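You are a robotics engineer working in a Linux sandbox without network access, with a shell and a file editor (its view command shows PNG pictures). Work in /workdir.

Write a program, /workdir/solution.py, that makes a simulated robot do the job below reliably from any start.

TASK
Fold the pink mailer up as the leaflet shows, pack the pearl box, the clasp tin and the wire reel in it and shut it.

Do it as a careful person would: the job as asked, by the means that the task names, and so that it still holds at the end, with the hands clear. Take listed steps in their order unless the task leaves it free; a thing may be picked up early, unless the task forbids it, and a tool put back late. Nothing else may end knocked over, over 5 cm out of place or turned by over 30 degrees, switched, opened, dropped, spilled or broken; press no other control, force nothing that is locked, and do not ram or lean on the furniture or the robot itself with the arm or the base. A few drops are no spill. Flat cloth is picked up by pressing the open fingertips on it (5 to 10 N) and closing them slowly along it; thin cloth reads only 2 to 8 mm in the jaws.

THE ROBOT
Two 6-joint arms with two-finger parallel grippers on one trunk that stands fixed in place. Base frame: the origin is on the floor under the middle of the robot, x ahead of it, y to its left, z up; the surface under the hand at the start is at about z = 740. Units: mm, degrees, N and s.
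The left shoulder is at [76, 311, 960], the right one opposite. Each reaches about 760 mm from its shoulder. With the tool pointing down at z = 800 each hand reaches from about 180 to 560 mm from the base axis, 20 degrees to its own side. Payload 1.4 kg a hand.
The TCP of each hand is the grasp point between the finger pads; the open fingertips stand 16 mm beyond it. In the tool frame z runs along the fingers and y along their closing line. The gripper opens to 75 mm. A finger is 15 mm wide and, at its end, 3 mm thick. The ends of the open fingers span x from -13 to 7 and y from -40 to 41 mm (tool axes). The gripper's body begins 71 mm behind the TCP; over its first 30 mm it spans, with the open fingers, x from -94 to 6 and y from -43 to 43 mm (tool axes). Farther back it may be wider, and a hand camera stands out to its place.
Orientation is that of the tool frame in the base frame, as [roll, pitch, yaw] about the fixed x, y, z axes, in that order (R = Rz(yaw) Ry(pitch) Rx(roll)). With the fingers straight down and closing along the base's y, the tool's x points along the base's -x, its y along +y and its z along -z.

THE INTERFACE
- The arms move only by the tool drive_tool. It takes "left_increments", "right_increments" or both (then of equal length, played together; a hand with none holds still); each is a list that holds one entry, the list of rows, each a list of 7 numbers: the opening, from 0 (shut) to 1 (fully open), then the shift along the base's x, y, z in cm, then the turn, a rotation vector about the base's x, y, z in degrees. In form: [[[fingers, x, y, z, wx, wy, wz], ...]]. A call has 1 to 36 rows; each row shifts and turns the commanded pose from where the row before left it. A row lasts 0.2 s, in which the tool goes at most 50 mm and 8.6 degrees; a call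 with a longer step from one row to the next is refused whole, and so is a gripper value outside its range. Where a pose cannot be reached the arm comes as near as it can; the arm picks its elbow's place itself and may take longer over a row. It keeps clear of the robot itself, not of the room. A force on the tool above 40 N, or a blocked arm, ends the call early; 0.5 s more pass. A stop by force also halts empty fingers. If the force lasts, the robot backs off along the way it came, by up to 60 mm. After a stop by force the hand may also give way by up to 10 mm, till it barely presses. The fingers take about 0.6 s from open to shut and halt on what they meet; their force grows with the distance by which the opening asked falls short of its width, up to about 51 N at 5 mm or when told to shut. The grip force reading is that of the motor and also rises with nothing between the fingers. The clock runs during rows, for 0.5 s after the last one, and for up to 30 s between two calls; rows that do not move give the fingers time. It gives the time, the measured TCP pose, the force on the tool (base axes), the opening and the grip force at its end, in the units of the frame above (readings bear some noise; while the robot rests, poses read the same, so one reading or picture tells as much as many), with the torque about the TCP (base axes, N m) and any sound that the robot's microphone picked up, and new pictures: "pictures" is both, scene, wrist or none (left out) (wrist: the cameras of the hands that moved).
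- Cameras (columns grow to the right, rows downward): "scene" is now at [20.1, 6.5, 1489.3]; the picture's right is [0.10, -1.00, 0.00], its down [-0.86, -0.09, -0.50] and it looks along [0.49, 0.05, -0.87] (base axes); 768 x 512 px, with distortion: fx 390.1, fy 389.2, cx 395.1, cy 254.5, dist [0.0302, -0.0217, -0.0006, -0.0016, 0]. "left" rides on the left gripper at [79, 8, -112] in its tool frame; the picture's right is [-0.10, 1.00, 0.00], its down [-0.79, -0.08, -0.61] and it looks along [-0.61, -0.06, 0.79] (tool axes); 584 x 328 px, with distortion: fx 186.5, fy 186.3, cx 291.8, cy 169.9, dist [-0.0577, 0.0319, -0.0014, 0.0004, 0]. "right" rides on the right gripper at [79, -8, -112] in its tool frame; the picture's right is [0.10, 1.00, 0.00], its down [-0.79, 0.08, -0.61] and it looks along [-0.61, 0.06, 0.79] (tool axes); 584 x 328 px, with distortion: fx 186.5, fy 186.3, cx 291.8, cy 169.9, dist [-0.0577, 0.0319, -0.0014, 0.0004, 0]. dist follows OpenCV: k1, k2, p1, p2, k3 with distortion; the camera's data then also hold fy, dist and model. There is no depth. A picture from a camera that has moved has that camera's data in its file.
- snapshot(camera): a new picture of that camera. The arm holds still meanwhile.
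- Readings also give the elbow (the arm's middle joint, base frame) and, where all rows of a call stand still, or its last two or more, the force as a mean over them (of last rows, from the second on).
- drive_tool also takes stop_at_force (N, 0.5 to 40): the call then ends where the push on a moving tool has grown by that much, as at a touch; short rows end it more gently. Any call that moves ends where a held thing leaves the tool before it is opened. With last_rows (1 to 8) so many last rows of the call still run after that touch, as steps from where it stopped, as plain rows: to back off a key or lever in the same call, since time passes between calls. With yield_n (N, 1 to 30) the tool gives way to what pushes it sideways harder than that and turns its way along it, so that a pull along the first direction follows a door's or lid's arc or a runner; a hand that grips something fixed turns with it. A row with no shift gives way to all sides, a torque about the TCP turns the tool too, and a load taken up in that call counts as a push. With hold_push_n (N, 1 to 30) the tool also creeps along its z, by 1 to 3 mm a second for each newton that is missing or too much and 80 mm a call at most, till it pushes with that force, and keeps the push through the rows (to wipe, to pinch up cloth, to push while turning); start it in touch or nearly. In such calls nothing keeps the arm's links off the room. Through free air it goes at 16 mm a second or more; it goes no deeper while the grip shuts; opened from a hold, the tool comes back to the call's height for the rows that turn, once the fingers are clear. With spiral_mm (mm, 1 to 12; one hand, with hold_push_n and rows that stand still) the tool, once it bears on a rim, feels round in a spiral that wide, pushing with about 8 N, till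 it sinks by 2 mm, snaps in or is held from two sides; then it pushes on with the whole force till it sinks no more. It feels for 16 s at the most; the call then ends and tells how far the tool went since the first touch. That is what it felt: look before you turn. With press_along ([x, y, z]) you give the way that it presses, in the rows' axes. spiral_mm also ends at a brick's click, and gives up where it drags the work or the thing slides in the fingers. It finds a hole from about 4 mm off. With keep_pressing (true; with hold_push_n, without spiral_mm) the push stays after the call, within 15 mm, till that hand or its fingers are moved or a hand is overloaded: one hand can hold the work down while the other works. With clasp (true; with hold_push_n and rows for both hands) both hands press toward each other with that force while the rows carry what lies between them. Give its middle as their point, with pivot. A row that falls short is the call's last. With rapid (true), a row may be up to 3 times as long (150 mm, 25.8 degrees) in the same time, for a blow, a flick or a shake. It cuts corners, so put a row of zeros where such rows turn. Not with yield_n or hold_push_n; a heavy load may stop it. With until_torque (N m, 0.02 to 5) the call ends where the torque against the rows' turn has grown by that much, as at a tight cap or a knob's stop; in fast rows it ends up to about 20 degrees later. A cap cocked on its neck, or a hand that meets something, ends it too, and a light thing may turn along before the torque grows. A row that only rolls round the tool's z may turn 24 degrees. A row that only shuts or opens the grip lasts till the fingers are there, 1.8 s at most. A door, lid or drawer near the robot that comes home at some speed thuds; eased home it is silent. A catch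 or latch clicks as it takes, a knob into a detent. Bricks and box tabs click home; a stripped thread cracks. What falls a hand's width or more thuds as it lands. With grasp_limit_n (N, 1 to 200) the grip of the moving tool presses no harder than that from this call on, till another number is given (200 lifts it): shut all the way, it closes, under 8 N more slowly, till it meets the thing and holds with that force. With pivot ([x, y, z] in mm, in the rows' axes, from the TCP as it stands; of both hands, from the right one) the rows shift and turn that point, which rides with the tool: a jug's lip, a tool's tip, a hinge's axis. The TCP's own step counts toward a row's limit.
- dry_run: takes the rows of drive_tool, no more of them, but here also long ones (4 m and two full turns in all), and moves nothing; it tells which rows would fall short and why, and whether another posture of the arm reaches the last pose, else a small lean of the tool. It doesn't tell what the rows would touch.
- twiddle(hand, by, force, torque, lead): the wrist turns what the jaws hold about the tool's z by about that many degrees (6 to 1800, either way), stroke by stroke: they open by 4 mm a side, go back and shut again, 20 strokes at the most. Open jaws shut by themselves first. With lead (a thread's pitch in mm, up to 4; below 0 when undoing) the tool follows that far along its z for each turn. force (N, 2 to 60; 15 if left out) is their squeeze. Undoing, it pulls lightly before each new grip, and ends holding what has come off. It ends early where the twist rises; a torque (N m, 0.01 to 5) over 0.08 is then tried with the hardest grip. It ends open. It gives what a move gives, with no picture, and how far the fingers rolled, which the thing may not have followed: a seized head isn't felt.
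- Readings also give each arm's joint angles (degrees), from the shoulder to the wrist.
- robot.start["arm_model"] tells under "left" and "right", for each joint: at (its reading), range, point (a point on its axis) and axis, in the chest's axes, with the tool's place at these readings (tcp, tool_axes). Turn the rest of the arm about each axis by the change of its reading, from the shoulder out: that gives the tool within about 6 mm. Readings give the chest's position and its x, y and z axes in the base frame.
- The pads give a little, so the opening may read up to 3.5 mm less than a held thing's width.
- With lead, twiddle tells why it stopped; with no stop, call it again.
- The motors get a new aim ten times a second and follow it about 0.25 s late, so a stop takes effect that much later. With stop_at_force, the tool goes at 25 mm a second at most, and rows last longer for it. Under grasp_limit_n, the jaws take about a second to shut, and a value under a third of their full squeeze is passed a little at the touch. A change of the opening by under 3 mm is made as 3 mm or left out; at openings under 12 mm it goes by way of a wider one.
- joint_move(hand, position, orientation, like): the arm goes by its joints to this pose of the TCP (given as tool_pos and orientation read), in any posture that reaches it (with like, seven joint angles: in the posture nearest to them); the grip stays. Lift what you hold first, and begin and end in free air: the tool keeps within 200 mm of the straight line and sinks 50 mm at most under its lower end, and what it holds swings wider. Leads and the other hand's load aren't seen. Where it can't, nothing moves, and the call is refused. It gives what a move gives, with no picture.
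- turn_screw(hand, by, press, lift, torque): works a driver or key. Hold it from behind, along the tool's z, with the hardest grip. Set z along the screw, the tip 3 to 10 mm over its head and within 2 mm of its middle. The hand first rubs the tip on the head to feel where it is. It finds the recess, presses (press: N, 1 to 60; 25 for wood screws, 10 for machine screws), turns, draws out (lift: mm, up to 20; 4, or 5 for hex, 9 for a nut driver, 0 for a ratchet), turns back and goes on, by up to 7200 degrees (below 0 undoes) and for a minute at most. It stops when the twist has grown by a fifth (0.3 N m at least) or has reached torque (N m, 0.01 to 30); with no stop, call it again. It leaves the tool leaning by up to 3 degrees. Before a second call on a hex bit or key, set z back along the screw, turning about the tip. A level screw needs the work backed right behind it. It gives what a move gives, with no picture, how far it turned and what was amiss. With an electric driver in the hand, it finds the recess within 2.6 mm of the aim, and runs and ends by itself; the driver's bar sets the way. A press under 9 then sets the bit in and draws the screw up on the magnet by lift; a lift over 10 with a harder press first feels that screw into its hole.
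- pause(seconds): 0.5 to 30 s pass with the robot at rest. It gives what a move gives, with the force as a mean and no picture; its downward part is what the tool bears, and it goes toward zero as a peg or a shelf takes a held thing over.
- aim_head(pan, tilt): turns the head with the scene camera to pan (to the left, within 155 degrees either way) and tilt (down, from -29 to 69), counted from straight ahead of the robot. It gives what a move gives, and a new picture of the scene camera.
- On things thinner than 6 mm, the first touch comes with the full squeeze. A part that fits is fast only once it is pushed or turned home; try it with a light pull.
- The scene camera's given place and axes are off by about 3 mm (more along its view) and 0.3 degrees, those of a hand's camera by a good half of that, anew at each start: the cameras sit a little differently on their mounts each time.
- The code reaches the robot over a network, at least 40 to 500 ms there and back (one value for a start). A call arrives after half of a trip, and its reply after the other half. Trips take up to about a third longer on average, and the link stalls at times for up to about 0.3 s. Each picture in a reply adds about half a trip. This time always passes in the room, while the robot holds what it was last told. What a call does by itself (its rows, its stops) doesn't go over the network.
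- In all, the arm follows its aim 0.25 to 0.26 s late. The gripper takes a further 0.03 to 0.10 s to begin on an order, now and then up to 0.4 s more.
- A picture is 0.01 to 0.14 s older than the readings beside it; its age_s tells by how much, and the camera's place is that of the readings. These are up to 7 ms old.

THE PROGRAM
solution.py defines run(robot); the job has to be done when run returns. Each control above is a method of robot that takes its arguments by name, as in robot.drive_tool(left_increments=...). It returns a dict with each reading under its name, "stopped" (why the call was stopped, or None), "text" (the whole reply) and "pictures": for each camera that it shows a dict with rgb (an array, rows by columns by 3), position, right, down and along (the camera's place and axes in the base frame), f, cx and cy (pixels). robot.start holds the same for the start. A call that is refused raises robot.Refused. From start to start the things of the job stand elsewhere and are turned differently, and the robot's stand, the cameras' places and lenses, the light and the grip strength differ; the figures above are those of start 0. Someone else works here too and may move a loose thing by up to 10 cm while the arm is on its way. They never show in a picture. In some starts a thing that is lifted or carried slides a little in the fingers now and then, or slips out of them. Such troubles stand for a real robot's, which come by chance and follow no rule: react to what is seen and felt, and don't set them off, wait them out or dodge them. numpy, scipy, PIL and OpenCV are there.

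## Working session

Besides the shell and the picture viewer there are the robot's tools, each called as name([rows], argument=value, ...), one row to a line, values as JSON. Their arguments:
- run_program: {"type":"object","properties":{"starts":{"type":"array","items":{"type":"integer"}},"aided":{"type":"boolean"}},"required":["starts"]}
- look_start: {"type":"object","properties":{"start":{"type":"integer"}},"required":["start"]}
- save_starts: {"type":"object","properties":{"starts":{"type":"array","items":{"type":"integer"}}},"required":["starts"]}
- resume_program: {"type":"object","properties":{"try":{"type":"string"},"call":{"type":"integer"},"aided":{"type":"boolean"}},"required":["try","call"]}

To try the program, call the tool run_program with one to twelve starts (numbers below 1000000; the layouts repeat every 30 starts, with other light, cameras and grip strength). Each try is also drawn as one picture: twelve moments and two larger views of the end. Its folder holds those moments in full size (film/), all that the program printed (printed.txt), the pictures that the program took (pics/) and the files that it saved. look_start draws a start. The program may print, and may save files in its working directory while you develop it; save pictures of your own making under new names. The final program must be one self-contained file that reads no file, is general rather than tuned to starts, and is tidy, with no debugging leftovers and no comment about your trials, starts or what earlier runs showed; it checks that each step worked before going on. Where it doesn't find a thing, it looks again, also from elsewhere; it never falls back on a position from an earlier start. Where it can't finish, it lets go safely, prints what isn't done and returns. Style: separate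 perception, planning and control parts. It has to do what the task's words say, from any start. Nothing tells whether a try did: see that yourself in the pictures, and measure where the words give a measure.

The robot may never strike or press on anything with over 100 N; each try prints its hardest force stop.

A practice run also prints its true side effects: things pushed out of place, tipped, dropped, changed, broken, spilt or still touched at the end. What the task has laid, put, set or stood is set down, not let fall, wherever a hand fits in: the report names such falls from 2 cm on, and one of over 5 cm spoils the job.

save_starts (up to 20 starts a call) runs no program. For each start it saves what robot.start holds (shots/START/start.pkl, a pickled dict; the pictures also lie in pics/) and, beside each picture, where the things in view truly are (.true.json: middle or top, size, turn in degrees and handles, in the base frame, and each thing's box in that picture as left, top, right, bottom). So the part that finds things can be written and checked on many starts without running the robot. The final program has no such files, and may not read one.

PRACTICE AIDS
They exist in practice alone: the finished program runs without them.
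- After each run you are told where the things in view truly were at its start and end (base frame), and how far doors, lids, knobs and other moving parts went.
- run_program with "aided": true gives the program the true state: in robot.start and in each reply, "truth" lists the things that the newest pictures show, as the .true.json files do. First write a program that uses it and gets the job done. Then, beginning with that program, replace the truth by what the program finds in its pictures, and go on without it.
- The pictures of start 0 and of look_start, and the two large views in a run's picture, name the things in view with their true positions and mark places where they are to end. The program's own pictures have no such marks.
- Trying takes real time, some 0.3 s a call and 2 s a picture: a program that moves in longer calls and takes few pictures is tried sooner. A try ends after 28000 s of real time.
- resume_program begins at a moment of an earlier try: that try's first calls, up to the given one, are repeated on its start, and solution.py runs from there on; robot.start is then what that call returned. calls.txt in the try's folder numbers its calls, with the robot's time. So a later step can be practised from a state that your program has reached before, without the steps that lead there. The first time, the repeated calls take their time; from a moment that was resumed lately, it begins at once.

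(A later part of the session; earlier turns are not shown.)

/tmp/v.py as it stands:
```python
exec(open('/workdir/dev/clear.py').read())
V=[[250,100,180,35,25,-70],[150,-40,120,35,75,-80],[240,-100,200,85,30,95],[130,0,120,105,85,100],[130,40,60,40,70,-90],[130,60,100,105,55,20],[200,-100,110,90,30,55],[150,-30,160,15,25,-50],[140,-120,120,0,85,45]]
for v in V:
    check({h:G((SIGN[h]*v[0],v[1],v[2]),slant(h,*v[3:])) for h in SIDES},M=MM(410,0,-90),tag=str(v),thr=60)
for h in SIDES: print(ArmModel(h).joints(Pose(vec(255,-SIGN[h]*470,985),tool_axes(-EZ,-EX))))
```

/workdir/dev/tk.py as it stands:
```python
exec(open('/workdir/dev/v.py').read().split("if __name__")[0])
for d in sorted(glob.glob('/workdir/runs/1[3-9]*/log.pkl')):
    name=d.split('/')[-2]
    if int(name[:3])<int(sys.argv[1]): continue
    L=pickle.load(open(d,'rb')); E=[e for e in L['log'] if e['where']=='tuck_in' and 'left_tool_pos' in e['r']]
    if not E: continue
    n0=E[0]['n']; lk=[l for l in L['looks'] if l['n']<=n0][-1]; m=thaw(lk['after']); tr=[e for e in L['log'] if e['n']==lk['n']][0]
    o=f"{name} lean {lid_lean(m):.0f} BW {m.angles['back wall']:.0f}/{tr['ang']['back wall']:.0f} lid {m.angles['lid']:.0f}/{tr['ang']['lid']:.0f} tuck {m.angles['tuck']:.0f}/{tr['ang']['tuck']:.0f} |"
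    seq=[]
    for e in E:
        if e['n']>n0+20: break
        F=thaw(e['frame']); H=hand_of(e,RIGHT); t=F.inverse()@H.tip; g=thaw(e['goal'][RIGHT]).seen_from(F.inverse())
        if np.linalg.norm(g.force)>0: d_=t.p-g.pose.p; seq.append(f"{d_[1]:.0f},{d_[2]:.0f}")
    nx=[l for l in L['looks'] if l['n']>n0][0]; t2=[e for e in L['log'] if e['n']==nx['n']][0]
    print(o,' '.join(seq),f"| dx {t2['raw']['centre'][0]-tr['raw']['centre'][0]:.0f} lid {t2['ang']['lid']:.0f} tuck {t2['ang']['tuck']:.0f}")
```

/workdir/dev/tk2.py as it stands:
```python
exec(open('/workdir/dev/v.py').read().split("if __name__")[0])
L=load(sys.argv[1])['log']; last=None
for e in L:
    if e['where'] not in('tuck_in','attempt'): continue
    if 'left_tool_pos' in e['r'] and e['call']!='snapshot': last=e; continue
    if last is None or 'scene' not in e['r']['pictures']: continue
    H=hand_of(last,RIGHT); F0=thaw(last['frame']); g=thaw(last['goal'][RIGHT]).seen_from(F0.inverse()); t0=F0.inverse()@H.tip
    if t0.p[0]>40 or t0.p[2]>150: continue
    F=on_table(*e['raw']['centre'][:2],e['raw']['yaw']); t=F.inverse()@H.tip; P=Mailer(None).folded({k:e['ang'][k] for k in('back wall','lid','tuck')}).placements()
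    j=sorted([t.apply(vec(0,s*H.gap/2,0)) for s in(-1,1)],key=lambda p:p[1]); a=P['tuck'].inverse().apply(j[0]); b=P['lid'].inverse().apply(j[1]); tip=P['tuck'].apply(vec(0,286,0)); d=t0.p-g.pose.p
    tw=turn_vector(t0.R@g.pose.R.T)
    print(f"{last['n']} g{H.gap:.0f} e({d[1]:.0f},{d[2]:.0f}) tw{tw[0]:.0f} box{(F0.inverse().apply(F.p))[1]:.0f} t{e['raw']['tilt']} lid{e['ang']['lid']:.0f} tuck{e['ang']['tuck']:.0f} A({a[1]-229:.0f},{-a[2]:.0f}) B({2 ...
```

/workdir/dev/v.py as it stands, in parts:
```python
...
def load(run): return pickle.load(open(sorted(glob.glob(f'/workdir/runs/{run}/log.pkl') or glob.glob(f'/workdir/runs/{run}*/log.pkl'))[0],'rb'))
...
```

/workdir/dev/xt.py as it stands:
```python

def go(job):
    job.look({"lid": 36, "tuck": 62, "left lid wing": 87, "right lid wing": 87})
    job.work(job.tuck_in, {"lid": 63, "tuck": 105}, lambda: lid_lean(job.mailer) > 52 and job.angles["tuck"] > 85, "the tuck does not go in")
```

```bash
cd /workdir && cat src/c_mailer.py; python3 dev/tk.py 143
```

```text
# ======================================================================================
# Model of the mailer
# ======================================================================================

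CARD = 3.0
HALF_WIDTH, HALF_DEPTH, WALL = 98.2, 56.5, 63.0
HEM, TABS = ("outer wall", "wall top", "inner wall"), 2    # of each side wall
FRONT, BACK = "front", "back"
END_SIGN = {FRONT: -1, BACK: 1}


@dataclass
class Panel:
    """A panel of the flat blank: it hangs on its parent by a crease and reaches outward from it."""
    parent: str
    crease: np.ndarray
    outward: np.ndarray
    outline: np.ndarray

    @property
    def axis(self):
        return vec(self.outward[1], -self.outward[0], 0)

    @property
    def length(self):
        return ((self.outline - self.crease) @ self.outward).max()


def blank_panels():
    def panel(parent, crease, outward, outline):
        return Panel(parent, vec(*crease, 0), outward, np.array([(x, y, 0.0) for x, y in outline]))

    def mirrored(half):
        return half + [(-x, y) for x, y in half[::-1]]

    notch = [(11.5 * sin(a), -119.5 + 11.5 * cos(a)) for a in (12, 38, 64, 90)]
    corner = [(60 + 22 * cos(a), 264 + 22 * sin(a)) for a in np.linspace(0, 90, 5)]
    ear = [(95, 59.5), (146.8, 59.5), (146.8, 102), (121, 117), (95, 117.8)]
    panels = {
        "base": panel(None, (0, 0), EY, mirrored([(98.2, -56.5), (98.2, 56.5)])),
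        "front wall": panel("base", (0, -56.5), -EY, mirrored(notch + [(95, -119.5), (95, -56.5)])),
        "back wall": panel("base", (0, 56.5), EY, mirrored([(95, 56.5), (95, 119.5)])),
        "lid": panel("back wall", (0, 119.5), EY, mirrored([(87, 119.5), (87, 229)])),
        "tuck": panel("lid", (0, 229), EY, mirrored([(81, 229)] + corner))}
    for side, sign in SIGN.items():
        for name, parent, crease, outline in (
                ("front ear", "front wall", (95, -88), [(x, -y) for x, y in ear[::-1]]),
                ("back ear", "back wall", (95, 88), ear),
                ("outer wall", "base", (98.2, 0),
                 [(98.2, -58.2), (161.2, -58.2), (161.2, 58.2), (98.2, 58.2)]),
                ("wall top", side + " outer wall", (161.2, 0),
                 [(161.2, -55.5), (168.1, -54.6), (168.1, 54.6), (161.2, 55.5)]),
                ("inner wall", side + " wall top", (168.1, 0),
                 [(168.1, -54.6), (229.7, -52), (229.7, 52), (168.1, 54.6)]),
                ("lid wing", "lid", (87, 190),
                 [(87, 122), (97, 124.5), (107, 130.3), (118, 140), (130, 154.5), (139.3, 170),
                  (139.3, 205.5), (87, 224)])):
            panels[f"{side} {name}"] = panel(parent, (sign * crease[0], crease[1]), sign * EX,
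                                             [(sign * x, y) for x, y in outline[::sign]])
    return panels


PANELS = blank_panels()
CREASES = [name for name in PANELS if name != "base"]


@dataclass
class Mailer:
    """Where the mailer lies and how far each crease is folded."""
    frame: Pose
    angles: dict = field(default_factory=lambda: dict.fromkeys(CREASES, 0.0))

    def folded(self, angles):
        return Mailer(self.frame, {**self.angles, **angles})

    def placed(self, frame):
        return Mailer(frame, self.angles)

    def placements(self):
        """For each panel, the pose that takes its middle plane from the blank to the mailer's frame."""
        poses = {"base": Pose(EZ * CARD / 2)}
        for name in CREASES:
            panel = PANELS[name]
            fold = Pose(np.zeros(3)).turned(panel.axis * self.angles[name], panel.crease)
            poses[name] = poses[panel.parent] @ fold
        return poses

    def corners(self):
        return self.frame.apply(np.vstack([pose.apply(PANELS[name].outline)
                                           for name, pose in self.placements().items()]))


ITEM_HEIGHT = 16.0


@dataclass
class Item:
    """A thing to be packed, the width at which it is gripped, and where it lies.

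    Its colour reaches from its top down to the height `coloured_from`.
    """
    name: str
    footprint: np.ndarray
    width: float
    round: bool
    coloured_from: float
    pose: Pose = None

    def corners(self, pose=None):
        return (pose or self.pose).apply(np.vstack([self.footprint + EZ * z
                                                    for z in (self.coloured_from, ITEM_HEIGHT)]))


def things_to_pack():
    circle = np.array([(cos(a), sin(a), 0) for a in range(0, 360, 20)])
    return [Item("pearl box", np.array(list(product((-35, 35), (-23, 23), [0.0]))), 46, False, 3),
            Item("clasp tin", 22 * circle, 44, True, 6), Item("wire reel", 24 * circle, 48, True, 13)]


143_start60 lean 43 BW 93/91 lid 39/40 tuck 60/60 |  | dx 0 lid 40 tuck 60
143_start61 lean 46 BW 94/91 lid 39/44 tuck 66/60 | -1,1 -3,0 -3,-4 -4,-5 -4,-6 -0,-3 -1,-4 1,-0 2,-0 11,6 | dx 5 lid 50 tuck 67
143_start62 lean 43 BW 94/91 lid 36/40 tuck 65/62 | 0,4 -3,-1 -1,-2 -2,-4 -3,-4 -3,-2 1,1 3,2 8,3 | dx 0 lid 60 tuck 105
143_start63 lean 44 BW 93/91 lid 39/42 tuck 63/59 | -2,2 -4,-0 -4,-4 -5,-5 -5,-6 -4,-4 -4,-5 3,-0 4,1 5,2 14,10 | dx 4 lid 48 tuck 70
143_start64 lean 48 BW 95/91 lid 41/46 tuck 68/61 | -1,4 -1,5 -2,-3 -4,-4 -4,-4 -3,-3 -1,-3 5,1 5,1 7,4 7,3 8,3 | dx 1 lid 61 tuck 105
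143_start65 lean 39 BW 94/91 lid 33/37 tuck 62/62 | 2,-0 -1,8 -1,1 -2,2 -2,-1 -0,-0 2,2 2,3 12,8 | dx 1 lid 34 tuck 65
143_start66 lean 43 BW 94/91 lid 37/40 tuck 61/59 | -2,4 -3,3 -2,-1 -6,-2 -6,-2 -2,-1 4,2 3,2 4,3 5,3 10,6 | dx -1 lid 46 tuck 72
143_start67 lean 47 BW 93/91 lid 41/44 tuck 61/59 | 0,2 0,2 -0,-4 -2,-4 -2,-4 -4,-3 -3,-3 0,-1 3,1 7,-0 | dx -2 lid 63 tuck 105
```

```bash
cd /workdir && git log --oneline 2>/dev/null | head -5; ls; ls dev; ls runs/134_start26 | head; for s in 60 61 63 65 66; do grep -n "tuck_in" runs/143_start$s/verbose.txt | head -3; done; cat dev/build.sh
```

```text
__pycache__
dev
dev_081
geo0.py
ortho0.py
pics
runs
shots
solution.py
src
src_v0
start0
build.sh
c1.py
c2.py
c3.py
c4.py
c5.py
c6.py
c7.py
cal.pkl
calib.txt
cam.py
clear.py
e1.py
e10.py
e11.py
e12.py
e13.py
e14.py
e15.py
e16.py
e17.py
e18.py
e19.py
e2.py
e20.py
e21.py
e22.py
e23.py
e24.py
e25.py
e26.py
e27.py
e28.py
e29.py
e3.py
e30.py
e31.py
e32.py
e33.py
e34.py
e35.py
e36.py
e37.py
e38.py
e39.py
e4.py
e5.py
e6.py
e7.py
e8.py
e9.py
ed.py
fake.py
fakeall.py
flat.py
fp.py
h.py
itemeval.py
items.py
j.py
kin.py
lag2.py
lags.py
last.sh
lay.py
lib0.py
lib1.py
mk.sh
model.py
mont.py
near.py
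off.py
p0.py
pinches.py
pr.sh
replay.py
snaps.py
steps.py
t.py
t1.py
t2.py
t3.py
t4.py
t5.py
tableeval.py
tables.json
tips.py
tips2.py
tk.py
tk2.py
v.py
wrap.py
x0.py
x1.py
x2.py
x3.py
x4.py
x5.py
x6.py
x7.py
xt.py
calls.txt
film
film.png
log.pkl
pics
printed.txt
solution.py
verbose.txt
41: setback 578 tuck_in ('a pose is out of reach',)
# usage: build.sh [final | dev [RUN_START STEP]]
cd /workdir
cat src/a_geom.py src/b_arm.py src/c_mailer.py src/d_perception.py src/d2_calibration.py src/d3_eyes.py src/e_planning.py src/f_control.py src/g_job.py > /tmp/final.py
if [ "$1" = final ]; then cp /tmp/final.py solution.py; else
python3 - "$@" <<'P'
import sys,pickle,glob,os
a=sys.argv[1:]; st=None
if len(a)>2:
    L=pickle.load(open(glob.glob(f'/workdir/runs/{a[1]}/log.pkl')[0],'rb')); n,st=L['states'][int(a[2])]; print('resume try',a[1],'call',n)
at=None
if 'AT' in os.environ:
    import base64,zlib
    e=[e for e in L['log'] if e['n']==int(os.environ['AT'])][0]; at=base64.b64encode(zlib.compress(pickle.dumps({k:e[k] for k in('n','aim','goal','mailer','frame','items','ang')}))).decode(); print('  but at call',e['n'])
open('/workdir/solution.py','w').write(open('/tmp/final.py').read()+f"\nAT={at!r}\nSTATE={st!r}\nUNTIL={os.environ.get('UNTIL','99')}\nTRACE={os.environ.get('TRACE','()')}\n"+open('/workdir/dev/wrap.py').read()+(open(os.environ['EXP']).read() if 'EXP' in os.environ else ''))
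P
fi
python3 -m py_compile solution.py; wc -l /tmp/final.py
```

```bash
cd /workdir && python3 dev/v.py 143_start66 612 640 lr BW,lid,tuck 2>&1 | cut -c1-260
```

```text
612 tuck_in l[-175 81 53] e[-3 9 -50] F[-1 5 -1] g0 r[73 -27 174] e[-1 0 -1] F[-2 6 2] g74 => [455, 0] -95 t0 BW91? lid40 tuck59
614 tuck_in l[-35 73 47] e[-3 0 -1] F[-1 -8 1] g0 r[-12 -14 142] e[-2 2 -2] F[0 -1 0] g74
615 tuck_in l[-33 73 47] e[-1 1 -1] F[0 -3 0] g0 r[-12 -17 141] e[-1 0 -3] F[0 -3 0] g74
616 tuck_in l[-32 75 53] e[0 3 5] F[1 2 1] g0 r[-11 -17 142] e[0 -1 -1] F[1 -2 -1] g74
617 tuck_in l[-33 69 42] e[-1 -3 -6] F[0 0 0] g0 r[-10 -18 144] e[1 -1 0] F[1 -2 0] g74
618 tuck_in l[-32 66 45] e[0 3 -3] F[1 -3 0] g0 r[-9 -20 126] e[2 -2 4] F[1 -2 -1] g74
619 tuck_in l[-33 65 46] e[-1 2 -2] F[-1 -1 0] g0 r[-7 -16 117] e[3 -3 3] F[2 -3 -1] g74
620 tuck_in l[-33 65 48] e[-1 3 0] F[1 -8 0] g0 r[-7 -15 107] e[4 -2 -1] F[3 -2 -2] g69
621 tuck_in l[-32 65 47] e[0 2 -1] F[0 -2 -1] g0 r[-7 -17 101] e[4 -6 -2] F[-2 6 -2] g63
622 tuck_in l[-32 64 47] e[0 2 -1] F[1 -3 0] g0 r[-7 -17 101] e[4 -6 -2] F[-2 5 -2] g63
623 tuck_in l[-32 64 48] e[0 2 0] F[0 -2 1] g0 r[-8 -10 99] e[3 -2 -1] F[1 2 -2] g54
624 tuck_in l[-32 65 49] e[0 3 1] F[0 -4 0] g0 r[-10 -9 92] e[1 4 2] F[1 0 -4] g54
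625 tuck_in l[-32 65 48] e[0 3 0] F[0 -1 -1] g0 r[-10 -9 91] e[1 3 2] F[0 1 -3] g54
626 tuck_in l[-32 65 48] e[0 2 0] F[0 2 0] g0 r[-12 -13 80] e[-1 4 3] F[-1 0 -5] g56
627 tuck_in l[-32 65 48] e[0 2 0] F[0 2 0] g0 r[-11 -12 79] e[0 5 3] F[0 1 -6] g56
628 tuck_in l[-31 65 48] e[1 2 0] F[1 2 -1] g0 r[-12 -17 88] e[-1 10 6] F[0 0 -5] g72
629 tuck_in l[-31 65 48] e[1 2 0] F[-1 2 0] g0 r[-12 -24 156] e[-1 0 -2] F[-1 1 2] g72
630 finish l[-31 65 48] e[1 2 0] F[0 2 0] g0 r[204 -45 190] e[-2 2 0] F[1 2 2] g72
631 finish l[-34 65 46] e[-3 1 -2] F[0 1 0] g0 r[204 -45 190] e[-2 2 0] F[0 -1 -1] g72
632 finish l[-175 81 52] e[-3 8 -51] F[0 -3 2] g0 r[204 -45 190] e[-2 2 0] F[0 -1 0] g72
633 finish l[-197 -81 189] e[-4 2 -1] F[0 -1 -1] g0 r[204 -45 190] e[-2 2 0] F[-1 -1 1] g72 => [454, -7] -95 t0 BW91? lid46 tuck72
637 tuck_in l[-177 80 56] e[-5 8 -47] F[-1 4 -1] g0 r[74 -29 152] e[0 1 0] F[1 -3 -1] g72 => [454, -7] -95 t0 BW91? lid46 tuck72
639 tuck_in l[-34 73 48] e[-2 0 0] F[1 7 0] g0 r[-13 -18 121] e[-2 2 1] F[-1 0 -1] g72
640 tuck_in l[-33 72 46] e[-1 -1 -2] F[0 -1 0] g0 r[-11 -18 119] e[0 1 -1] F[0 0 -1] g72
```

```bash
cd /workdir && sed -n '/^def astride_ridge/,/^def on_lid/p' runs/134_start26/solution.py; sed -n '/    def tuck_in/,/    def press_lid/p' runs/134_start26/solution.py; python3 dev/tk.py 130; for s in 61 63 65 66; do python3 - <<P
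import pickle
L=pickle.load(open('/workdir/runs/143_start$s/log.pkl','rb'))
print($s,[e['n'] for e in L['log'] if e['where']=='tuck_in'][:2],[ (e['n'],e['where']) for e in L['log'] if e['n']<[e['n'] for e in L['log'] if e['where']=='tuck_in'][0]][-5:])
P
done 2>&1 | tail -8
```

```text
def astride_ridge(lean, tuck, down=0.0, wide=False):
    """The right jaws across the tuck's crease, one on the tuck and one on the lid."""
    poses = lid_poses(lean, tuck)
    front = poses["tuck"].apply(vec(10, 270, -CARD / 2))
    span = poses["lid"].apply(vec(10, 173, -CARD / 2)) - front
    gap, tilt = (74, -10) if wide else (np.linalg.norm(span), np.degrees(np.arctan2(span[2], span[1])))
    axes = turn(EX * tilt) @ slant(RIGHT, 90, 60)
    return Goal(Pose(front + vec(0, cos(tilt), sin(tilt)) * gap / 2 - 2 * axes[:, 2], axes), gap, -down * EZ)


def tucking(lean, tuck):
    """The jaws curl the tuck in behind the front wall while they lower the lid."""
    high = min(lean + 3, 56)
    return [astride_ridge(lean + 3, tuck + 10, 1, True), astride_ridge(max(high, 44), 86, 2, True)] + [
        astride_ridge(max(high, angle), *stage) for angle, *stage in
        ((48, 94, 2.5), (50, 106, 3.5), (51, 120, 4), (59, 120, 4), (68, 117, 4.5))]


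def off_tuck(lean, down=0.0):
    """One of the open jaws keeps the lid down, and the other has let the tuck spring to the front wall."""
    axes, gap = turn(EX * 7) @ slant(RIGHT, 90, 60), 72
    spot = lid_poses(lean)["lid"].apply(vec(10, 173, -CARD / 2))
    return Goal(Pose(spot - vec(0, cos(7), sin(7)) * gap / 2 - 2 * axes[:, 2], axes), gap, -down * EZ)


def on_lid(lean, down=0.0):
    def tuck_in(self):
        lean, tuck = lid_lean(self.mailer), self.angles["tuck"]
        start = astride_ridge(lean, tuck, wide=True)
        self.hands.travel({RIGHT: start.shifted(70, -10, 40)})
        self.confirm()
        self.hands.move(RIGHT, [start.shifted(z=35), start.shifted(z=8)])
        self.motion.settle(RIGHT)
        for stage in tucking(lean, tuck):
            self.hands.move(RIGHT, [stage], speed=30, keep_trim=True, grasp_limit_n=200)
        self.motion.settle(RIGHT, tolerance=2, tries=2, ignore=self.hands.frame.R[:, 1])
        self.hands.move(RIGHT, [off_tuck(70, 4.5)], speed=40, keep_trim=True, rest=12)
        self.hands.move(RIGHT, [off_tuck(62), off_tuck(62).shifted(z=70)], speed=50)
        self.hands.rest(gate)

    def press_lid(self):
130_start4 lean 48 BW 94/91 lid 42/46 tuck 74/69 | -1,6 -1,7 -5,-1 -7,-3 -8,-5 -7,-6 -5,-6 -6,-7 -7,-6 -7,-6 | dx -13 lid 70 tuck 102
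131_start10 lean 42 BW 94/91 lid 36/40 tuck 73/67 | -2,0 -3,0 0,-2 -4,-3 -6,-3 -6,-2 -4,-3 -4,-4 -6,-3 -5,-4 | dx -10 lid 67 tuck 104
131_start11 lean 47 BW 93/91 lid 42/45 tuck 72/67 | -1,4 -2,6 -6,-1 -8,-3 -10,-4 -10,-5 -7,-6 -7,-7 -10,-5 -11,-7 | dx -13 lid 72 tuck 102
131_start5 lean 45 BW 93/91 lid 40/42 tuck 70/66 | -2,7 -2,6 -3,1 -7,1 -9,-0 -9,-1 -8,-2 -3,-5 | dx -8 lid 69 tuck 103
131_start7 lean 46 BW 94/91 lid 40/43 tuck 72/68 | -4,2 -3,3 -6,-1 -10,-3 -12,-5 -12,-6 -10,-5 -12,-5 -12,-5 -11,-10 | dx -11 lid 73 tuck 102
132_start12 lean 47 BW 96/91 lid 39/46 tuck 69/61 | -3,3 -4,4 -8,-1 -11,-3 -13,-5 -7,1 -7,-4 -7,-7 -8,-6 -10,-8 | dx -10 lid 73 tuck 101
133_start13 lean 46 BW 93/91 lid 40/44 tuck 64/60 | -2,0 -6,4 -10,0 -13,-2 -15,-3 -13,4 -4,13 1,-0 1,-1 11,-8 | dx 3 lid 72 tuck 102
133_start15 lean 46 BW 94/91 lid 41/45 tuck 67/61 | -2,3 -5,2 -8,-2 -12,-4 -15,-4 -9,0 -3,-3 -4,-5 -5,-3 -6,-7 | dx -7 lid 72 tuck 102
133_start18 lean 45 BW 94/91 lid 39/42 tuck 64/61 | 1,7 -4,5 -6,2 -8,-0 -12,-2 -11,-3 -9,-4 -10,-6 -11,-5 -10,-7 | dx -9 lid 72 tuck 102
133_start19 lean 44 BW 93/91 lid 40/42 tuck 62/60 | 0,4 -5,2 -8,1 -11,-0 -11,-1 -11,-3 -9,-4 -9,-3 -10,-3 -10,-9 | dx -12 lid 74 tuck 101
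133_start20 lean 46 BW 94/91 lid 40/44 tuck 67/60 | -2,2 -5,5 -8,1 -11,-1 -13,-3 -7,2 -9,-4 -8,-2 -9,-2 -3,-8 | dx 3 lid 75 tuck 101
134_start17 lean 46 BW 94/91 lid 40/43 tuck 62/59 | -2,1 -7,4 -10,1 -12,-1 -13,-3 -6,-2 -5,-3 -6,-5 -6,-5 -4,-6 | dx -9 lid 69 tuck 102
134_start22 lean 45 BW 93/91 lid 40/42 tuck 60/59 | 2,5 -5,5 -7,4 -10,2 -14,-1 -8,3 -5,0 2,-1 | dx 5 lid 69 tuck 104
134_start23 lean 45 BW 93/91 lid 40/42 tuck 62/60 | -1,3 -4,6 -7,2 -9,-0 -11,-2 -11,-4 -9,-6 -9,-5 -10,-5 -11,-9 | dx -12 lid 74 tuck 100
134_start24 lean 46 BW 93/91 lid 40/43 tuck 62/61 | -4,1 -6,7 -8,3 -11,1 -14,-1 -13,4 -6,-1 -0,-4 | dx 5 lid 72 tuck 103
134_start26 lean 48 BW 93/91 lid 42/45 tuck 65/61 | -2,3 -5,7 -9,-1 -11,-2 -13,-3 -12,4 -13,-0 -14,-4 -14,-4 -8,-5 | dx 9 lid 55 tuck 61
134_start27 lean 46 BW 93/91 lid 41/43 tuck 65/61 | -2,2 -5,5 -8,-0 -12,-2 -10,-3 -9,-5 -6,-3 -7,-2 2,-8 | dx 5 lid 74 tuck 101
134_start28 lean 45 BW 93/91 lid 40/43 tuck 66/61 | -1,5 -5,6 -7,2 -10,0 -12,-1 -11,-3 -8,-5 -8,-4 -8,-4 -10,-8 | dx -10 lid 74 tuck 101
134_start29 lean 47 BW 93/91 lid 42/44 tuck 66/63 | -3,5 -4,8 -8,3 -11,0 -11,-1 -11,-2 -10,-3 -10,-5 -11,-4 -11,-8 | dx -12 lid 72 tuck 102
61 [608, 610] [(603, 'lower_wings_in'), (604, 'lower_wings_in'), (605, 'attempt'), (606, 'attempt'), (607, 'attempt')]
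63 [652, 654] [(647, 'lower_wings_in'), (648, 'lower_wings_in'), (649, 'attempt'), (650, 'attempt'), (651, 'attempt')]
65 [588, 589] [(583, 'lower_wings_in'), (584, 'lower_wings_in'), (585, 'attempt'), (586, 'attempt'), (587, 'attempt')]
66 [612, 614] [(607, 'lower_wings_in'), (608, 'lower_wings_in'), (609, 'attempt'), (610, 'attempt'), (611, 'attempt')]Traceback (most recent call last):
  File "/workdir/dev/tk.py", line 7, in <module>
    n0=E[0]['n']; lk=[l for l in L['looks'] if l['n']<=n0][-1]; m=thaw(lk['after']); tr=[e for e in L['log'] if e['n']==lk['n']][0]
                     ~~~~~~~~~~~~~~~~~~~~~~~~~~~~~~~~~~~~~^^^^
IndexError: list index out of range
```

```bash
cd /workdir && cat dev/wrap.py; sed -n 1,140p src/e_planning.py
```

```text
import pickle, base64, time, zlib, traceback, sys
np.set_printoptions(precision=0, suppress=True, linewidth=200)
def abbr(n): return ''.join(w[0] for w in n.split()).upper() if ' ' in n else n
def things(r):
    t=r.get('truth',[]); return t['things'] if isinstance(t,dict) else t
def freeze(o):
    if isinstance(o,(Pose,Goal,Mailer,Item,Table,Hold)): return ('@',type(o).__name__,freeze(vars(o)))
    if isinstance(o,dict): return {k:freeze(v) for k,v in o.items()}
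    if isinstance(o,list): return [freeze(v) for v in o]
    return o
def thaw(o):
    if isinstance(o,tuple) and len(o)==3 and isinstance(o[0],str) and o[0]=='@': return globals()[o[1]](**thaw(o[2]))
    if isinstance(o,dict): return {k:thaw(v) for k,v in o.items()}
    if isinstance(o,list): return [thaw(v) for v in o]
    return o
class Spy:
    def __init__(s,robot): s.robot=robot; s.start=robot.start; s.Refused=robot.Refused; s.n=0; s.log=[]; s.ang={}; s.items={}; s.fresh=set(); s.M=None; s.raw=None; s.job=None; s.t=0; s.take(robot.start)
    def take(s,r):
        seen={}; s.t=r.get('time_s',s.t)
        for x in things(r):
            if x['name']=='pink mailer': s.M=on_table(*x['centre'][:2],x['yaw']); s.raw=x
            elif 'now' in x: n=x['name'][12:]; n='tuck' if 'tuck' in n else n; s.ang[n]=x['now']; seen[n]=x
            elif 'pink' not in x['name']: s.items[x['name']]=x
        if not seen or s.M is None: return
        s.fresh=set(seen); ax=lambda n: s.M.R.T@vec(*seen[n]['axis'])
        def tilt(n,e):
            u=ax(n)*(-1 if 'right' in n else 1)*e; return np.degrees(np.arctan2(u[2],u[1]*e))
        def put(n,v):
            if n not in s.fresh and len(v): s.ang[n]=float(np.mean(v)); s.fresh.add(n)
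        for end,e in END_SIGN.items(): put(end+' wall',[tilt(n,e) for n in seen if n.endswith(end+' ear')])
        if 'back wall' in s.fresh: put('lid',[wrap(tilt(n,1)-s.ang['back wall']) for n in seen if 'wing' in n])
    def where(s):
        f=sys._getframe(); o=[]
        while f:
            if isinstance(f.f_locals.get('self'),Job) and f.f_code.co_name not in('work','look','<lambda>'): o.append(f.f_code.co_name)
            f=f.f_back
        return o[0] if o else ''
    def __getattr__(s,k):
        def f(**kw):
            r=getattr(s.robot,k)(**kw); s.n+=1; s.take(r); j=s.job
            q={a:b for a,b in r.items() if a!='pictures'}; q['pictures']={c:{a:b for a,b in p.items() if a!='rgb'} for c,p in r.get('pictures',{}).items()}
            s.log.append(dict(n=s.n,where=s.where(),call=k,r=q,ang=dict(s.ang),fresh=set(s.fresh),raw=s.raw,frame=freeze(j.hands.frame),mailer=freeze(j.eyes.mailer),items=freeze(j.eyes.items),
                goal={h:freeze(j.motion[h].goal) for h in SIDES},aim={h:j.motion[h].aim for h in SIDES},errors={h:j.motion[h].model.errors for h in SIDES},scene=j.eyes.calibration.scene_errors))
            odd=[x for x in r['text'].split('\n') if not x.startswith(('left_','right_','chest','head','time_s','left joints','right joints','stops so far'))]
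            if odd and k not in('snapshot','aim_head'): print(' !',s.n,s.where(),' | '.join(odd)[:110])
            return r
        return f
def state_of(job,spy,step):
    e=job.eyes; d=dict(step=step,n=spy.n,ang=spy.ang,table=e.table,mailer=e.mailer,items=e.items,backdrop=e.backdrop,scene=e.calibration.scene_errors,packers=job.packers)
    for h in SIDES: a=job.motion[h]; d[h]=[a.model.errors,a.aim,a.trim,a.goal]
    return base64.b64encode(zlib.compress(pickle.dumps(freeze(d)))).decode()
def restore(job,spy,state):
    d=thaw(pickle.loads(zlib.decompress(base64.b64decode(state)))); e=job.eyes; spy.n=d['n']; spy.ang={**d['ang'],**spy.ang}
    e.table,e.mailer,e.items,e.backdrop,e.calibration.scene_errors,job.packers=[d[k] for k in('table','mailer','items','backdrop','scene','packers')]; job.hands.frame=e.mailer.frame
    for h in SIDES: a=job.motion[h]; a.model.errors,a.aim,a.trim,a.goal=d[h]
    if AT:
        x=thaw(pickle.loads(zlib.decompress(base64.b64decode(AT)))); spy.n=x['n']; spy.ang={**x['ang'],**spy.ang}; e.mailer,e.items,job.hands.frame=x['mailer'],x['items'],x['frame']
        for h in SIDES: a=job.motion[h]; a.aim,a.goal=x['aim'][h],x['goal'][h]; a.trim=a.aim-a.aim_for(a.goal)
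        job.steps=lambda: [('go',lambda: go(job))]*(d['step']+1)
    return d['step']
def run(robot):
    spy=Spy(robot); job=Job(spy); spy.job=job; first=restore(job,spy,STATE) if STATE else 0; states={}; V=open('verbose.txt','w'); looks=[]
    look=job.eyes.look; t0=time.process_time(); now=[first]
    def loud(expected=None,cameras=()):
        n0=spy.n; before=freeze(job.mailer); look(expected,cameras); m=job.mailer; f=m.frame
        looks.append(dict(n0=n0,n=spy.n,expected=expected,cameras=cameras,before=before,after=freeze(m),where=spy.where()))
        o=f'{spy.n} {spy.where()} {f.p[:2]} {yaw_of(f):.0f}'
        if spy.M: o+=f' d{f.p[:2]-spy.M.p[:2]} {wrap(yaw_of(f)-yaw_of(spy.M)):.0f} t{spy.raw["tilt"]}'
        print(o,*[f'{abbr(k)} {m.angles[k]:.0f}/{spy.ang.get(k,0):.0f}'+'?'*(k not in spy.fresh) for k in expected or ()],file=V)
    job.eyes.look=loud
    init=Setback.__init__
    def noisy(self,*a): init(self,*a); print(' setback',spy.n,spy.where(),str(a[0])[:60]); print(' setback',spy.n,spy.where(),a,file=V)
    Setback.__init__=noisy
    play=job.motion._play
    def traced(*a,**k):
        play(*a,**k)
        if now[0] in TRACE: r=job.motion.reply; [spy.snapshot(camera=c) for c in ['scene']+[c for c in SIDES if c in TRACE]]; job.motion.reply=r
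    job.motion._play=traced
    move=job.motion.move
    def split(paths,rest=0,**k):
        n=max(len(p) for p in paths.values())
        if now[0] not in TRACE or n<2: return move(paths,rest=rest,**k)
        for i in range(n): move({h:[p[min(i,len(p)-1)]] for h,p in paths.items()},rest=rest*(i==n-1),**k)
    job.motion.move=split
    work=job.work
    def counted(action,expected,done,trouble,*a,**k):
        def d():
            ok=done()
            if not ok or a and not a[0](): print(' redo',spy.n,trouble[4:],*[f'{abbr(k)} {job.angles[k]:.0f}/{spy.ang.get(k,0):.0f}' for k in expected])
            return ok
        if TRACE: k['tries']=1
        work(action,expected,d,trouble,*a,**k)
    job.work=counted
    try:
        for i,(name,step) in enumerate(job.steps()):
            if i<first: continue
            now[0]=i; states[i]=(spy.n,state_of(job,spy,i)); print('--',i,name,spy.n,spy.t,file=V)
            if i>UNTIL: break
            step()
        print('DONE',end=' ')
    except (Failure,Setback,robot.Refused) as e: print('FAILED step',now[0],spy.n,repr(e)[:150])
    except Exception: print(traceback.format_exc()[-900:])
    finally:
        pickle.dump(dict(log=spy.log,states=states,looks=looks,table=freeze(job.eyes.table),backdrop=job.eyes.backdrop),open('log.pkl','wb')); V.close()
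        print(f'calls {spy.n} t {spy.t:.0f} cpu {time.process_time()-t0:.0f}')
# ======================================================================================
# Planning: goals for the fingertips, in the mailer's frame unless said otherwise
# ======================================================================================

@dataclass
class Goal:
    """Where the fingertips are to be, how far apart, and the force that they are to exert.

    The force acts at `contact`, a point in the frame of the fingertips.
    """
    pose: Pose
    gap: float = 0.0
    force: np.ndarray = field(default_factory=lambda: np.zeros(3))
    contact: np.ndarray = field(default_factory=lambda: np.zeros(3))

    def towards(self, other, share):
        return Goal(self.pose.towards(other.pose, share), other.gap,
                    self.force + share * (other.force - self.force),
                    self.contact + share * (other.contact - self.contact))

    def distance(self, other):
        """How far off another goal is, with a degree or a newton counting as 3 mm."""
        return max(np.linalg.norm(other.pose.p - self.pose.p),
                   3 * np.linalg.norm(turn_vector(other.pose.R @ self.pose.R.T)),
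                   3 * np.linalg.norm(other.force - self.force))

    def seen_from(self, frame):
        """This goal, given in a frame, in the coordinates that the frame is given in."""
        return replace(self, pose=frame @ self.pose, force=frame.R @ self.force)

    def shifted(self, x=0.0, y=0.0, z=0.0):
        return Goal(self.pose.shifted(vec(x, y, z)), self.gap)

    def backed(self, distance):
        return self.shifted(*-distance * self.pose.R[:, 2])

    def opened(self, gap):
        return Goal(self.pose, gap)

    def pushing(self, force):
        return replace(self, force=force)


def slant(side, azimuth, elevation, roll=0.0):
    """Tool orientation for work on the mailer.

    The fingers point towards the lid at azimuth 0 and inward from the hand's own side at 90,
    and elevation tips them down. At roll 0 the jaws close level, with the camera underneath.
    """
    ahead = vec(-SIGN[side] * sin(azimuth), cos(azimuth), 0)
    beside = vec(-SIGN[side] * cos(azimuth), -sin(azimuth), 0)
    below = -ahead * sin(elevation) - EZ * cos(elevation)
    return tool_axes(ahead * cos(elevation) - EZ * sin(elevation), below * cos(roll) + beside * sin(roll))


def reach(side, outward, y, z, *angles):
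    """A goal so far out on the hand's own side, with the tool slanted by the angles."""
    return Goal(Pose(vec(SIGN[side] * outward, y, z), slant(side, *angles)))


def bearing_down(axes, press, lean=0.1):
    """A downward force that leans a little along the fingers, so that they do not slide back."""
    return press * (lean * unit(axes[:, 2] * vec(1, 1, 0)) - EZ)


def panel_pose(name, angles):
    return Mailer(None).folded(angles).placements()[name]


def crease_moment(name, angle, rest=0.0, set_share=0.6):
    """Moment (N mm) to hold a crease that rested at `rest` and takes a set as it is bent farther."""
    width = np.ptp(PANELS[name].outline @ PANELS[name].axis)
    return 0.026 * width * max(0, angle - max(rest, set_share * (angle - 12)))


# ---- Places to wait and to look from ------------------------------------------------

TIPPING_PLACE, WORK_PLACE = on_table(425, -25, -110), on_table(440, 0, -90)
EAR_PLACE, CURLING_PLACE = on_table(434, 0, -90), on_table(428, 0, -90)
FIRST_VIEWS = [(250, 100, 180, 35, 25, -70), (150, -40, 120, 35, 75, -80),
               (240, -100, 200, 85, 30, 95), (130, 0, 120, 105, 85, 100)]
CLOSE_VIEWS = [(130, 40, 60, 40, 70, -90), (130, 60, 100, 105, 55, 20), (200, -100, 110, 90, 30, 55),
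               (150, -30, 160, 15, 25, -50), (140, -120, 120, 0, 85, 45)]


def clear_of_table(side):
    """In the robot's frame: high up and out of the scene camera's way."""
    return Goal(Pose(vec(255, -470 * SIGN[side], 985), tool_axes(-EZ, -EX)))


def gate(side):
    """In the robot's frame: beside the standing lid, with the hand camera on the box."""
    return reach(side, 200, -50, 190, 75, 45).seen_from(WORK_PLACE)


def viewpoint(side, view):
    """In the robot's frame: a pose from which the hand camera sees the flat blank."""
    return reach(side, *view).opened(FULL_GAP).seen_from(on_table(410, 0, -90))


# ---- Sliding the blank on the table -------------------------------------------------

OUTER_SPOTS = [(f"{side} {name}", vec(SIGN[side] * x, y, CARD)) for side in SIDES for name, x, y in
               (("front ear", 120, -88), ("back ear", 120, 88), ("lid wing", 110, 185),
                ("outer wall", 130, -20), ("outer wall", 130, 0), ("outer wall", 130, 20))]
OTHER_SPOTS = [(name, vec(sign * x, y, CARD)) for sign in (-1, 1) for name, x, y in
               (("front wall", 40, -88), ("base", 40, 0), ("back wall", 40, 88), ("lid", 35, 175), ("tuck", 45, 255))
               ] + [(side + " inner wall", vec(SIGN[side] * 198, 0, CARD)) for side in SIDES]


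def square_place(table):
    """Where the blank lies for lifting its front wall and side walls."""
    return on_table(max(395, table.edge + 80), 0, -90)


def lifting_place(table):
    """Where the right hand can take the lid by its wing."""
    return on_table(max(400, table.edge + 112), -85, -128)


def short_of_leaflet(mailer, frame, table):
    """The frame, drawn towards the robot as far as the mailer needs to stay clear of the leaflet."""
    return frame.shifted(-EX * max(0, mailer.placed(frame).corners()[:, 0].max() - table.leaflet + 16))


def slide_frames(mailer, target, table, share=1.0, count=6):
    """The mailer's frames along a share of its way to a target."""
    middle, start = vec(0, 50, 0), mailer.frame
    frames = [start]
    for s in np.linspace(0, share, count)[1:]:
        R = start.towards(target, s).R
        frame = Pose((1 - s) * start.apply(middle) + s * target.apply(middle) - R @ middle, R)
        frames.append(short_of_leaflet(mailer, frame, table))
    return frames


def heading_from(model, point):
    return np.degrees(np.arctan2(point[1] - model.foot[1], point[0] - model.foot[0]))
```

```bash
cd /workdir && AT=608 EXP=dev/xt.py TRACE="(10,)" sh dev/build.sh dev 143_start66 10; python3 dev/tk2.py 140_start26
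```

```text
resume try 143_start66 call 544
  but at call 608
2331 /tmp/final.py
618 g74 e(-2,-1) tw-0 box2 t0 lid45 tuck61 A(41,6) B(36,10) tip(-74,127)
620 g74 e(0,-3) tw-0 box2 t0 lid45 tuck61 A(39,4) B(39,11) tip(-74,127)
622 g74 e(-0,-3) tw-0 box2 t0 lid45 tuck61 A(40,3) B(39,10) tip(-74,127)
624 g74 e(0,-1) tw-0 box2 t0 lid45 tuck61 A(39,6) B(37,12) tip(-74,127)
626 g74 e(-1,7) tw0 box2 t0 lid45 tuck73 A(43,3) B(45,3) tip(-70,116)
628 g74 e(-1,4) tw-0 box2 t0 lid46 tuck83 A(43,2) B(53,-0) tip(-65,107)
630 g70 e(-1,1) tw-1 box2 t0 lid49 tuck92 A(39,3) B(54,3) tip(-61,94)
632 g62 e(-4,1) tw-1 box4 t0 lid51 tuck99 A(37,4) B(50,1) tip(-56,85)
634 g62 e(-3,0) tw-0 box4 t0 lid51 tuck101 A(37,4) B(51,2) tip(-55,84)
636 g54 e(-2,-3) tw-0 box7 t0 lid54 tuck112 A(36,4) B(51,0) tip(-45,74)
638 g54 e(-2,-3) tw-1 box7 t0 lid54 tuck113 A(35,5) B(51,0) tip(-44,74)
640 g54 e(1,-1) tw0 box8 t0 lid59 tuck115 A(40,5) B(51,-0) tip(-42,66)
642 g57 e(3,-0) tw0 box8 t0 lid66 tuck115 A(41,5) B(52,1) tip(-42,53)
644 g72 e(8,-0) tw3 box8 t0 lid65 tuck105 A(39,13) B(56,1) tip(-52,57)
646 g72 e(4,3) tw1 box8 t0 lid65 tuck105 A(28,15) B(52,9) tip(-52,57)
```

resume_program(try="143_start66", call=608, aided=true)

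```text
start 66: the program ran to its end; ended at 1430 s after 63 calls; force stops 0; side effects: none; picture: runs/144_start66/film.png
truly, at the start (base frame, mm): pink mailer middle [442.0, 131.0, 741.0], turned -94.0 degrees; pearl box middle [610.0, 354.0, 748.0], turned 77.0 degrees; pink mailer inside top [446.0, 131.0, 743.0], turned -94.0 degrees; clasp tin middle [655.0, 447.0, 748.0], turned 164.0 degrees; wire reel middle [647.0, -354.0, 748.0], turned 41.0 degrees; pink mailer right front ear middle [347.0, 17.0, 741.0], turned to -0.0 degrees (shut 90.0, open 0.0); pink mailer right inner wall middle [428.0, -68.0, 741.0], turned to 0.0 degrees (shut 90.0, open 0.0); pink mailer right wall top middle [431.0, -34.0, 741.0], turned to 0.0 degrees (shut 90.0, open 0.0); pink mailer right outer wall middle [433.0, 1.0, 741.0], turned to -0.0 degrees (shut 90.0, open 0.0); pink mailer front wall middle [354.0, 137.0, 741.0], turned to -0.0 degrees (shut 90.0, open 0.0); pink mailer right back ear middle [520.0, 5.0, 741.0], turned to 0.0 degrees (shut 90.0, open 0.0); pink mailer back wall middle [530.0, 125.0, 741.0], turned to -0.0 degrees (shut 90.0, open 0.0); pink mailer left inner wall middle [455.0, 329.0, 741.0], turned to 0.0 degrees (shut 90.0, open 0.0); pink mailer left front ear middle [364.0, 256.0, 741.0], turned to -0.0 degrees (shut 90.0, open 0.0); pink mailer right lid wing middle [609.0, 9.0, 741.0], turned to 0.0 degrees (shut 90.0, open 0.0); pink mailer left wall top middle [453.0, 295.0, 741.0], turned to 0.0 degrees (shut 90.0, open 0.0)
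truly, at the end (base frame, mm): pink mailer middle [456.0, -62.0, 741.0], turned -115.0 degrees; pearl box middle [448.0, -56.0, 751.0], turned -25.0 degrees; wire reel middle [430.0, -115.0, 751.0], turned 107.0 degrees; pink mailer right wall top middle [416.0, -148.0, 805.0], turned to 81.9 degrees (shut 90.0, open 0.0); pink mailer right lid wing middle [415.0, -139.0, 804.0], turned to 88.5 degrees (shut 90.0, open 0.0); pink mailer right outer wall middle [415.0, -151.0, 773.0], turned to 89.6 degrees (shut 90.0, open 0.0); pink mailer lid middle [460.0, -64.0, 826.0], turned to 66.2 degrees (shut 90.0, open 0.0); pink mailer tuck flap middle [394.0, -33.0, 830.0], turned to 58.9 degrees (shut 90.0, open 0.0); pink mailer back wall middle [507.0, -85.0, 773.0], turned to 91.2 degrees (shut 90.0, open 0.0); pink mailer front wall middle [405.0, -38.0, 773.0], turned to 90.3 degrees (shut 90.0, open 0.0); pink mailer left wall top middle [496.0, 25.0, 805.0], turned to 81.7 degrees (shut 90.0, open 0.0); pink mailer left lid wing middle [488.0, 20.0, 804.0], turned to 88.5 degrees (shut 90.0, open 0.0); pink mailer left outer wall middle [497.0, 28.0, 773.0], turned to 89.6 degrees (shut 90.0, open 0.0)
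truly, parts that move: pink mailer right front ear turns from 90 (shut) to 0 (open) degrees: -0 at the start, -24.3 to 168.6 on the way, 89.5 at the end; pink mailer right inner wall turns from 90 (shut) to 0 (open) degrees: 0 at the start, 0 to 108.4 on the way, 97.4 at the end; pink mailer right wall top turns from 90 (shut) to 0 (open) degrees: 0 at the start, -0.4 to 99.2 on the way, 81.9 at the end; pink mailer right outer wall turns from 90 (shut) to 0 (open) degrees: -0 at the start, -0.1 to 90.4 on the way, 89.6 at the end; pink mailer front wall turns from 90 (shut) to 0 (open) degrees: -0 at the start, -0 to 145.2 on the way, 90.3 at the end; pink mailer right back ear turns from 90 (shut) to 0 (open) degrees: 0 at the start, -62.1 to 156.7 on the way, 89.5 at the end; pink mailer back wall turns from 90 (shut) to 0 (open) degrees: -0 at the start, -0.1 to 156.2 on the way, 91.2 at the end; pink mailer left inner wall turns from 90 (shut) to 0 (open) degrees: 0 at the start, 0 to 110.8 on the way, 97.6 at the end
 redo 671 tuck does not go in lid 64/66 tuck 61/59
 redo 671 tuck does not go in lid 64/66 tuck 61/59
FAILED step 10 671 Failure('the tuck does not go in')
calls 671 t 1428 cpu 4
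```

```bash
cd /workdir && python3 dev/tk2.py 144_start66; python3 dev/v.py 144_start66 608 671 lr BW,lid,tuck 2>&1 | cut -c1-200; ls runs/144_start66/pics | tail -30
```

```text
621 g74 e(1,1) tw-0 box-1 t0 lid40 tuck59 A(49,14) B(19,9) tip(-73,137)
623 g74 e(-1,-6) tw-1 box-1 t0 lid40 tuck59 A(52,7) B(24,3) tip(-73,137)
625 g74 e(1,-2) tw0 box-1 t0 lid40 tuck59 A(51,9) B(21,6) tip(-73,137)
627 g74 e(1,-1) tw0 box-1 t0 lid40 tuck59 A(50,10) B(21,7) tip(-73,137)
629 g74 e(3,8) tw1 box-2 t0 lid42 tuck63 A(47,5) B(30,3) tip(-74,129)
631 g74 e(3,8) tw1 box-2 t0 lid44 tuck69 A(40,4) B(40,5) tip(-75,117)
633 g69 e(5,5) tw1 box-2 t0 lid48 tuck79 A(36,4) B(44,3) tip(-73,100)
635 g62 e(3,2) tw0 box-2 t0 lid53 tuck87 A(31,3) B(44,4) tip(-69,83)
637 g55 e(10,4) tw2 box7 t0 lid56 tuck90 A(29,3) B(37,4) tip(-68,76)
639 g55 e(7,3) tw2 box7 t0 lid56 tuck89 A(31,5) B(34,1) tip(-69,76)
641 g55 e(4,1) tw1 box7 t0 lid66 tuck83 A(30,5) B(32,3) tip(-74,58)
643 g55 e(4,1) tw1 box7 t0 lid67 tuck79 A(29,4) B(32,3) tip(-77,58)
645 g58 e(-4,-5) tw-1 box6 t0 lid79 tuck64 A(31,6) B(28,4) tip(-86,37)
647 g58 e(-5,-6) tw-1 box6 t0 lid79 tuck64 A(32,6) B(27,3) tip(-86,37)
649 g72 e(-5,-3) tw0 box6 t0 lid78 tuck59 A(34,22) B(28,3) tip(-90,42)
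651 g72 e(2,3) tw1 box6 t0 lid68 tuck59 A(41,10) B(29,3) tip(-92,68)
609 => [455, 0] -95 t0 BW89? lid-18? tuck59
612 tuck_in l[-177 82 52] e[-5 10 -51] F[0 2 -2] g0 r[73 -27 174] e[-1 0 -1] F[-2 4 1] g74 => [455, 0] -95 t0 BW89? lid40 tuck59
614 tuck_in l[-172 75 52] e[0 3 -51] F[1 -4 1] g0 r[72 -25 177] e[-2 2 1] F[-1 1 1] g74 => [455, 0] -95 t0 BW89? lid40 tuck59
616 tuck_in l[-172 84 58] e[0 11 -45] F[1 2 -2] g0 r[73 -26 175] e[-1 1 -1] F[1 -1 -1] g74 => [455, 0] -95 t0 BW89? lid40 tuck59 => [455, 0] -95 t0 BW89? lid40 tuck59
619 tuck_in l[-104 36 28] e[-2 -38 -35] F[0 -3 1] g0 r[-13 -14 171] e[-3 2 1] F[-3 4 1] g74 => [455, 0] -95 t0 BW89? lid40 tuck59
621 tuck_in l[-33 69 46] e[-1 -4 -2] F[0 2 0] g0 r[-12 -15 145] e[-1 1 1] F[1 -1 1] g74 => [449, -54] -112 t0 BW91 lid40 tuck59
623 tuck_in l[-31 73 49] e[1 0 1] F[0 1 0] g0 r[-10 -17 138] e[1 -1 -6] F[0 0 0] g74 => [449, -54] -112 t0 BW91 lid40 tuck59
625 tuck_in l[-31 75 52] e[1 2 4] F[0 7 -2] g0 r[-11 -16 141] e[0 1 -2] F[-1 2 -1] g74 => [449, -54] -112 t0 BW91 lid40 tuck59
627 tuck_in l[-32 72 46] e[0 -1 -2] F[0 1 1] g0 r[-11 -16 142] e[0 1 -1] F[1 -1 1] g74 => [449, -54] -112 t0 BW91 lid40 tuck59
629 tuck_in l[-34 60 42] e[-2 -2 -6] F[1 -8 1] g0 r[-12 -15 130] e[-1 3 8] F[2 -6 -3] g74 => [448, -54] -112 t0 BW91 lid42 tuck63
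631 tuck_in l[-34 60 41] e[-2 -2 -7] F[0 -3 0] g0 r[-11 -10 122] e[0 3 8] F[2 -3 -2] g74 => [448, -54] -112 t0 BW91? lid44 tuck69
633 tuck_in l[-34 58 43] e[-2 -4 -5] F[1 0 0] g0 r[-12 -8 113] e[-1 5 5] F[2 -2 -2] g69 => [448, -55] -112 t0 BW91? lid48 tuck79
635 tuck_in l[-35 55 42] e[-3 -8 -6] F[0 7 0] g0 r[-11 -8 105] e[0 3 2] F[0 0 -2] g62 => [448, -55] -113 t0 BW91? lid53 tuck87
637 tuck_in l[-35 52 42] e[-3 -10 -6] F[0 6 0] g0 r[-11 2 104] e[0 10 4] F[2 -1 -2] g55 => [457, -59] -116 t0 BW91? lid56 tuck90
639 tuck_in l[-34 53 43] e[-2 -10 -5] F[0 0 0] g0 r[-13 -1 103] e[-2 7 3] F[-3 3 -3] g55 => [457, -60] -116 t0 BW91? lid56 tuck89
641 tuck_in l[-33 59 44] e[-1 -4 -4] F[0 0 2] g0 r[-15 -8 91] e[-4 4 1] F[3 -4 -1] g55 => [457, -60] -115 t0 BW91? lid66 tuck83
643 tuck_in l[-32 59 44] e[0 -4 -4] F[0 -1 1] g0 r[-12 -9 90] e[-1 4 1] F[3 -1 -3] g55 => [457, -61] -115 t0 BW91? lid67 tuck79
645 tuck_in l[-33 58 42] e[-1 -4 -6] F[-1 1 0] g0 r[-8 -21 72] e[3 -4 -5] F[1 -3 -2] g58 => [456, -63] -115 t0 BW91? lid79 tuck64
647 tuck_in l[-33 58 42] e[-1 -4 -6] F[0 0 1] g0 r[-7 -22 71] e[4 -5 -6] F[-1 1 -1] g58 => [456, -63] -115 t0 BW91? lid79 tuck64
649 tuck_in l[-33 59 42] e[-1 -4 -6] F[0 1 0] g0 r[-4 -32 78] e[7 -5 -3] F[0 0 -1] g72 => [455, -64] -114 t0 BW91? lid78 tuck59
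651 tuck_in l[-33 59 42] e[-1 -4 -6] F[1 1 0] g0 r[-14 -22 91] e[-3 2 3] F[-3 2 0] g72 => [456, -62] -115 t0 BW91? lid68 tuck59
653 tuck_in l[-33 59 43] e[-1 -4 -5] F[0 -1 0] g0 r[-11 -23 155] e[-1 0 -3] F[-3 3 1] g72 => [456, -62] -115 t0 BW91 lid66 tuck59
655 finish l[-32 59 43] e[0 -4 -5] F[0 1 0] g0 r[204 -46 188] e[-2 0 -2] F[-1 -3 -1] g72 => [456, -62] -115 t0 BW91 lid66 tuck59
657 finish l[-35 54 39] e[-2 -5 -4] F[0 -6 1] g0 r[204 -47 188] e[-2 0 -2] F[0 -1 -1] g72 => [456, -62] -115 t0 BW91 lid66 tuck59
659 finish l[-33 54 42] e[-1 -5 -1] F[0 1 0] g0 r[204 -47 188] e[-2 0 -2] F[1 -1 -1] g72 => [456, -62] -115 t0 BW91 lid66 tuck59
661 finish l[-32 69 48] e[0 -4 0] F[0 8 -1] g0 r[204 -46 188] e[-2 0 -2] F[0 0 0] g72 => [456, -62] -115 t0 BW91 lid66 tuck59
663 finish l[-105 39 28] e[-3 -35 -35] F[0 4 -2] g0 r[204 -47 188] e[-2 0 -2] F[0 -1 0] g72 => [456, -62] -115 t0 BW91 lid66 tuck59
665 finish l[-174 77 57] e[-2 4 -46] F[-1 4 -2] g0 r[204 -47 188] e[-2 0 -2] F[0 -1 1] g72 => [456, -62] -115 t0 BW91 lid66 tuck59
667 finish l[-192 -87 188] e[0 -4 -2] F[1 -2 0] g0 r[204 -47 188] e[-2 0 -2] F[0 -2 -1] g72 => [456, -62] -115 t0 BW91 lid66 tuck59 => [456, -62] -115 t0 BW91 lid66 tuck59
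702_scene.json
702_scene.png
704_scene.json
704_scene.png
706_scene.json
706_scene.png
708_scene.json
708_scene.png
710_scene.json
710_scene.png
712_scene.json
712_scene.png
714_scene.json
714_scene.png
716_scene.json
716_scene.png
718_scene.json
718_scene.png
720_scene.json
720_scene.png
722_scene.json
722_scene.png
724_scene.json
724_scene.png
725_scene.json
725_scene.png
726_left.json
726_left.png
727_right.json
727_right.png
```

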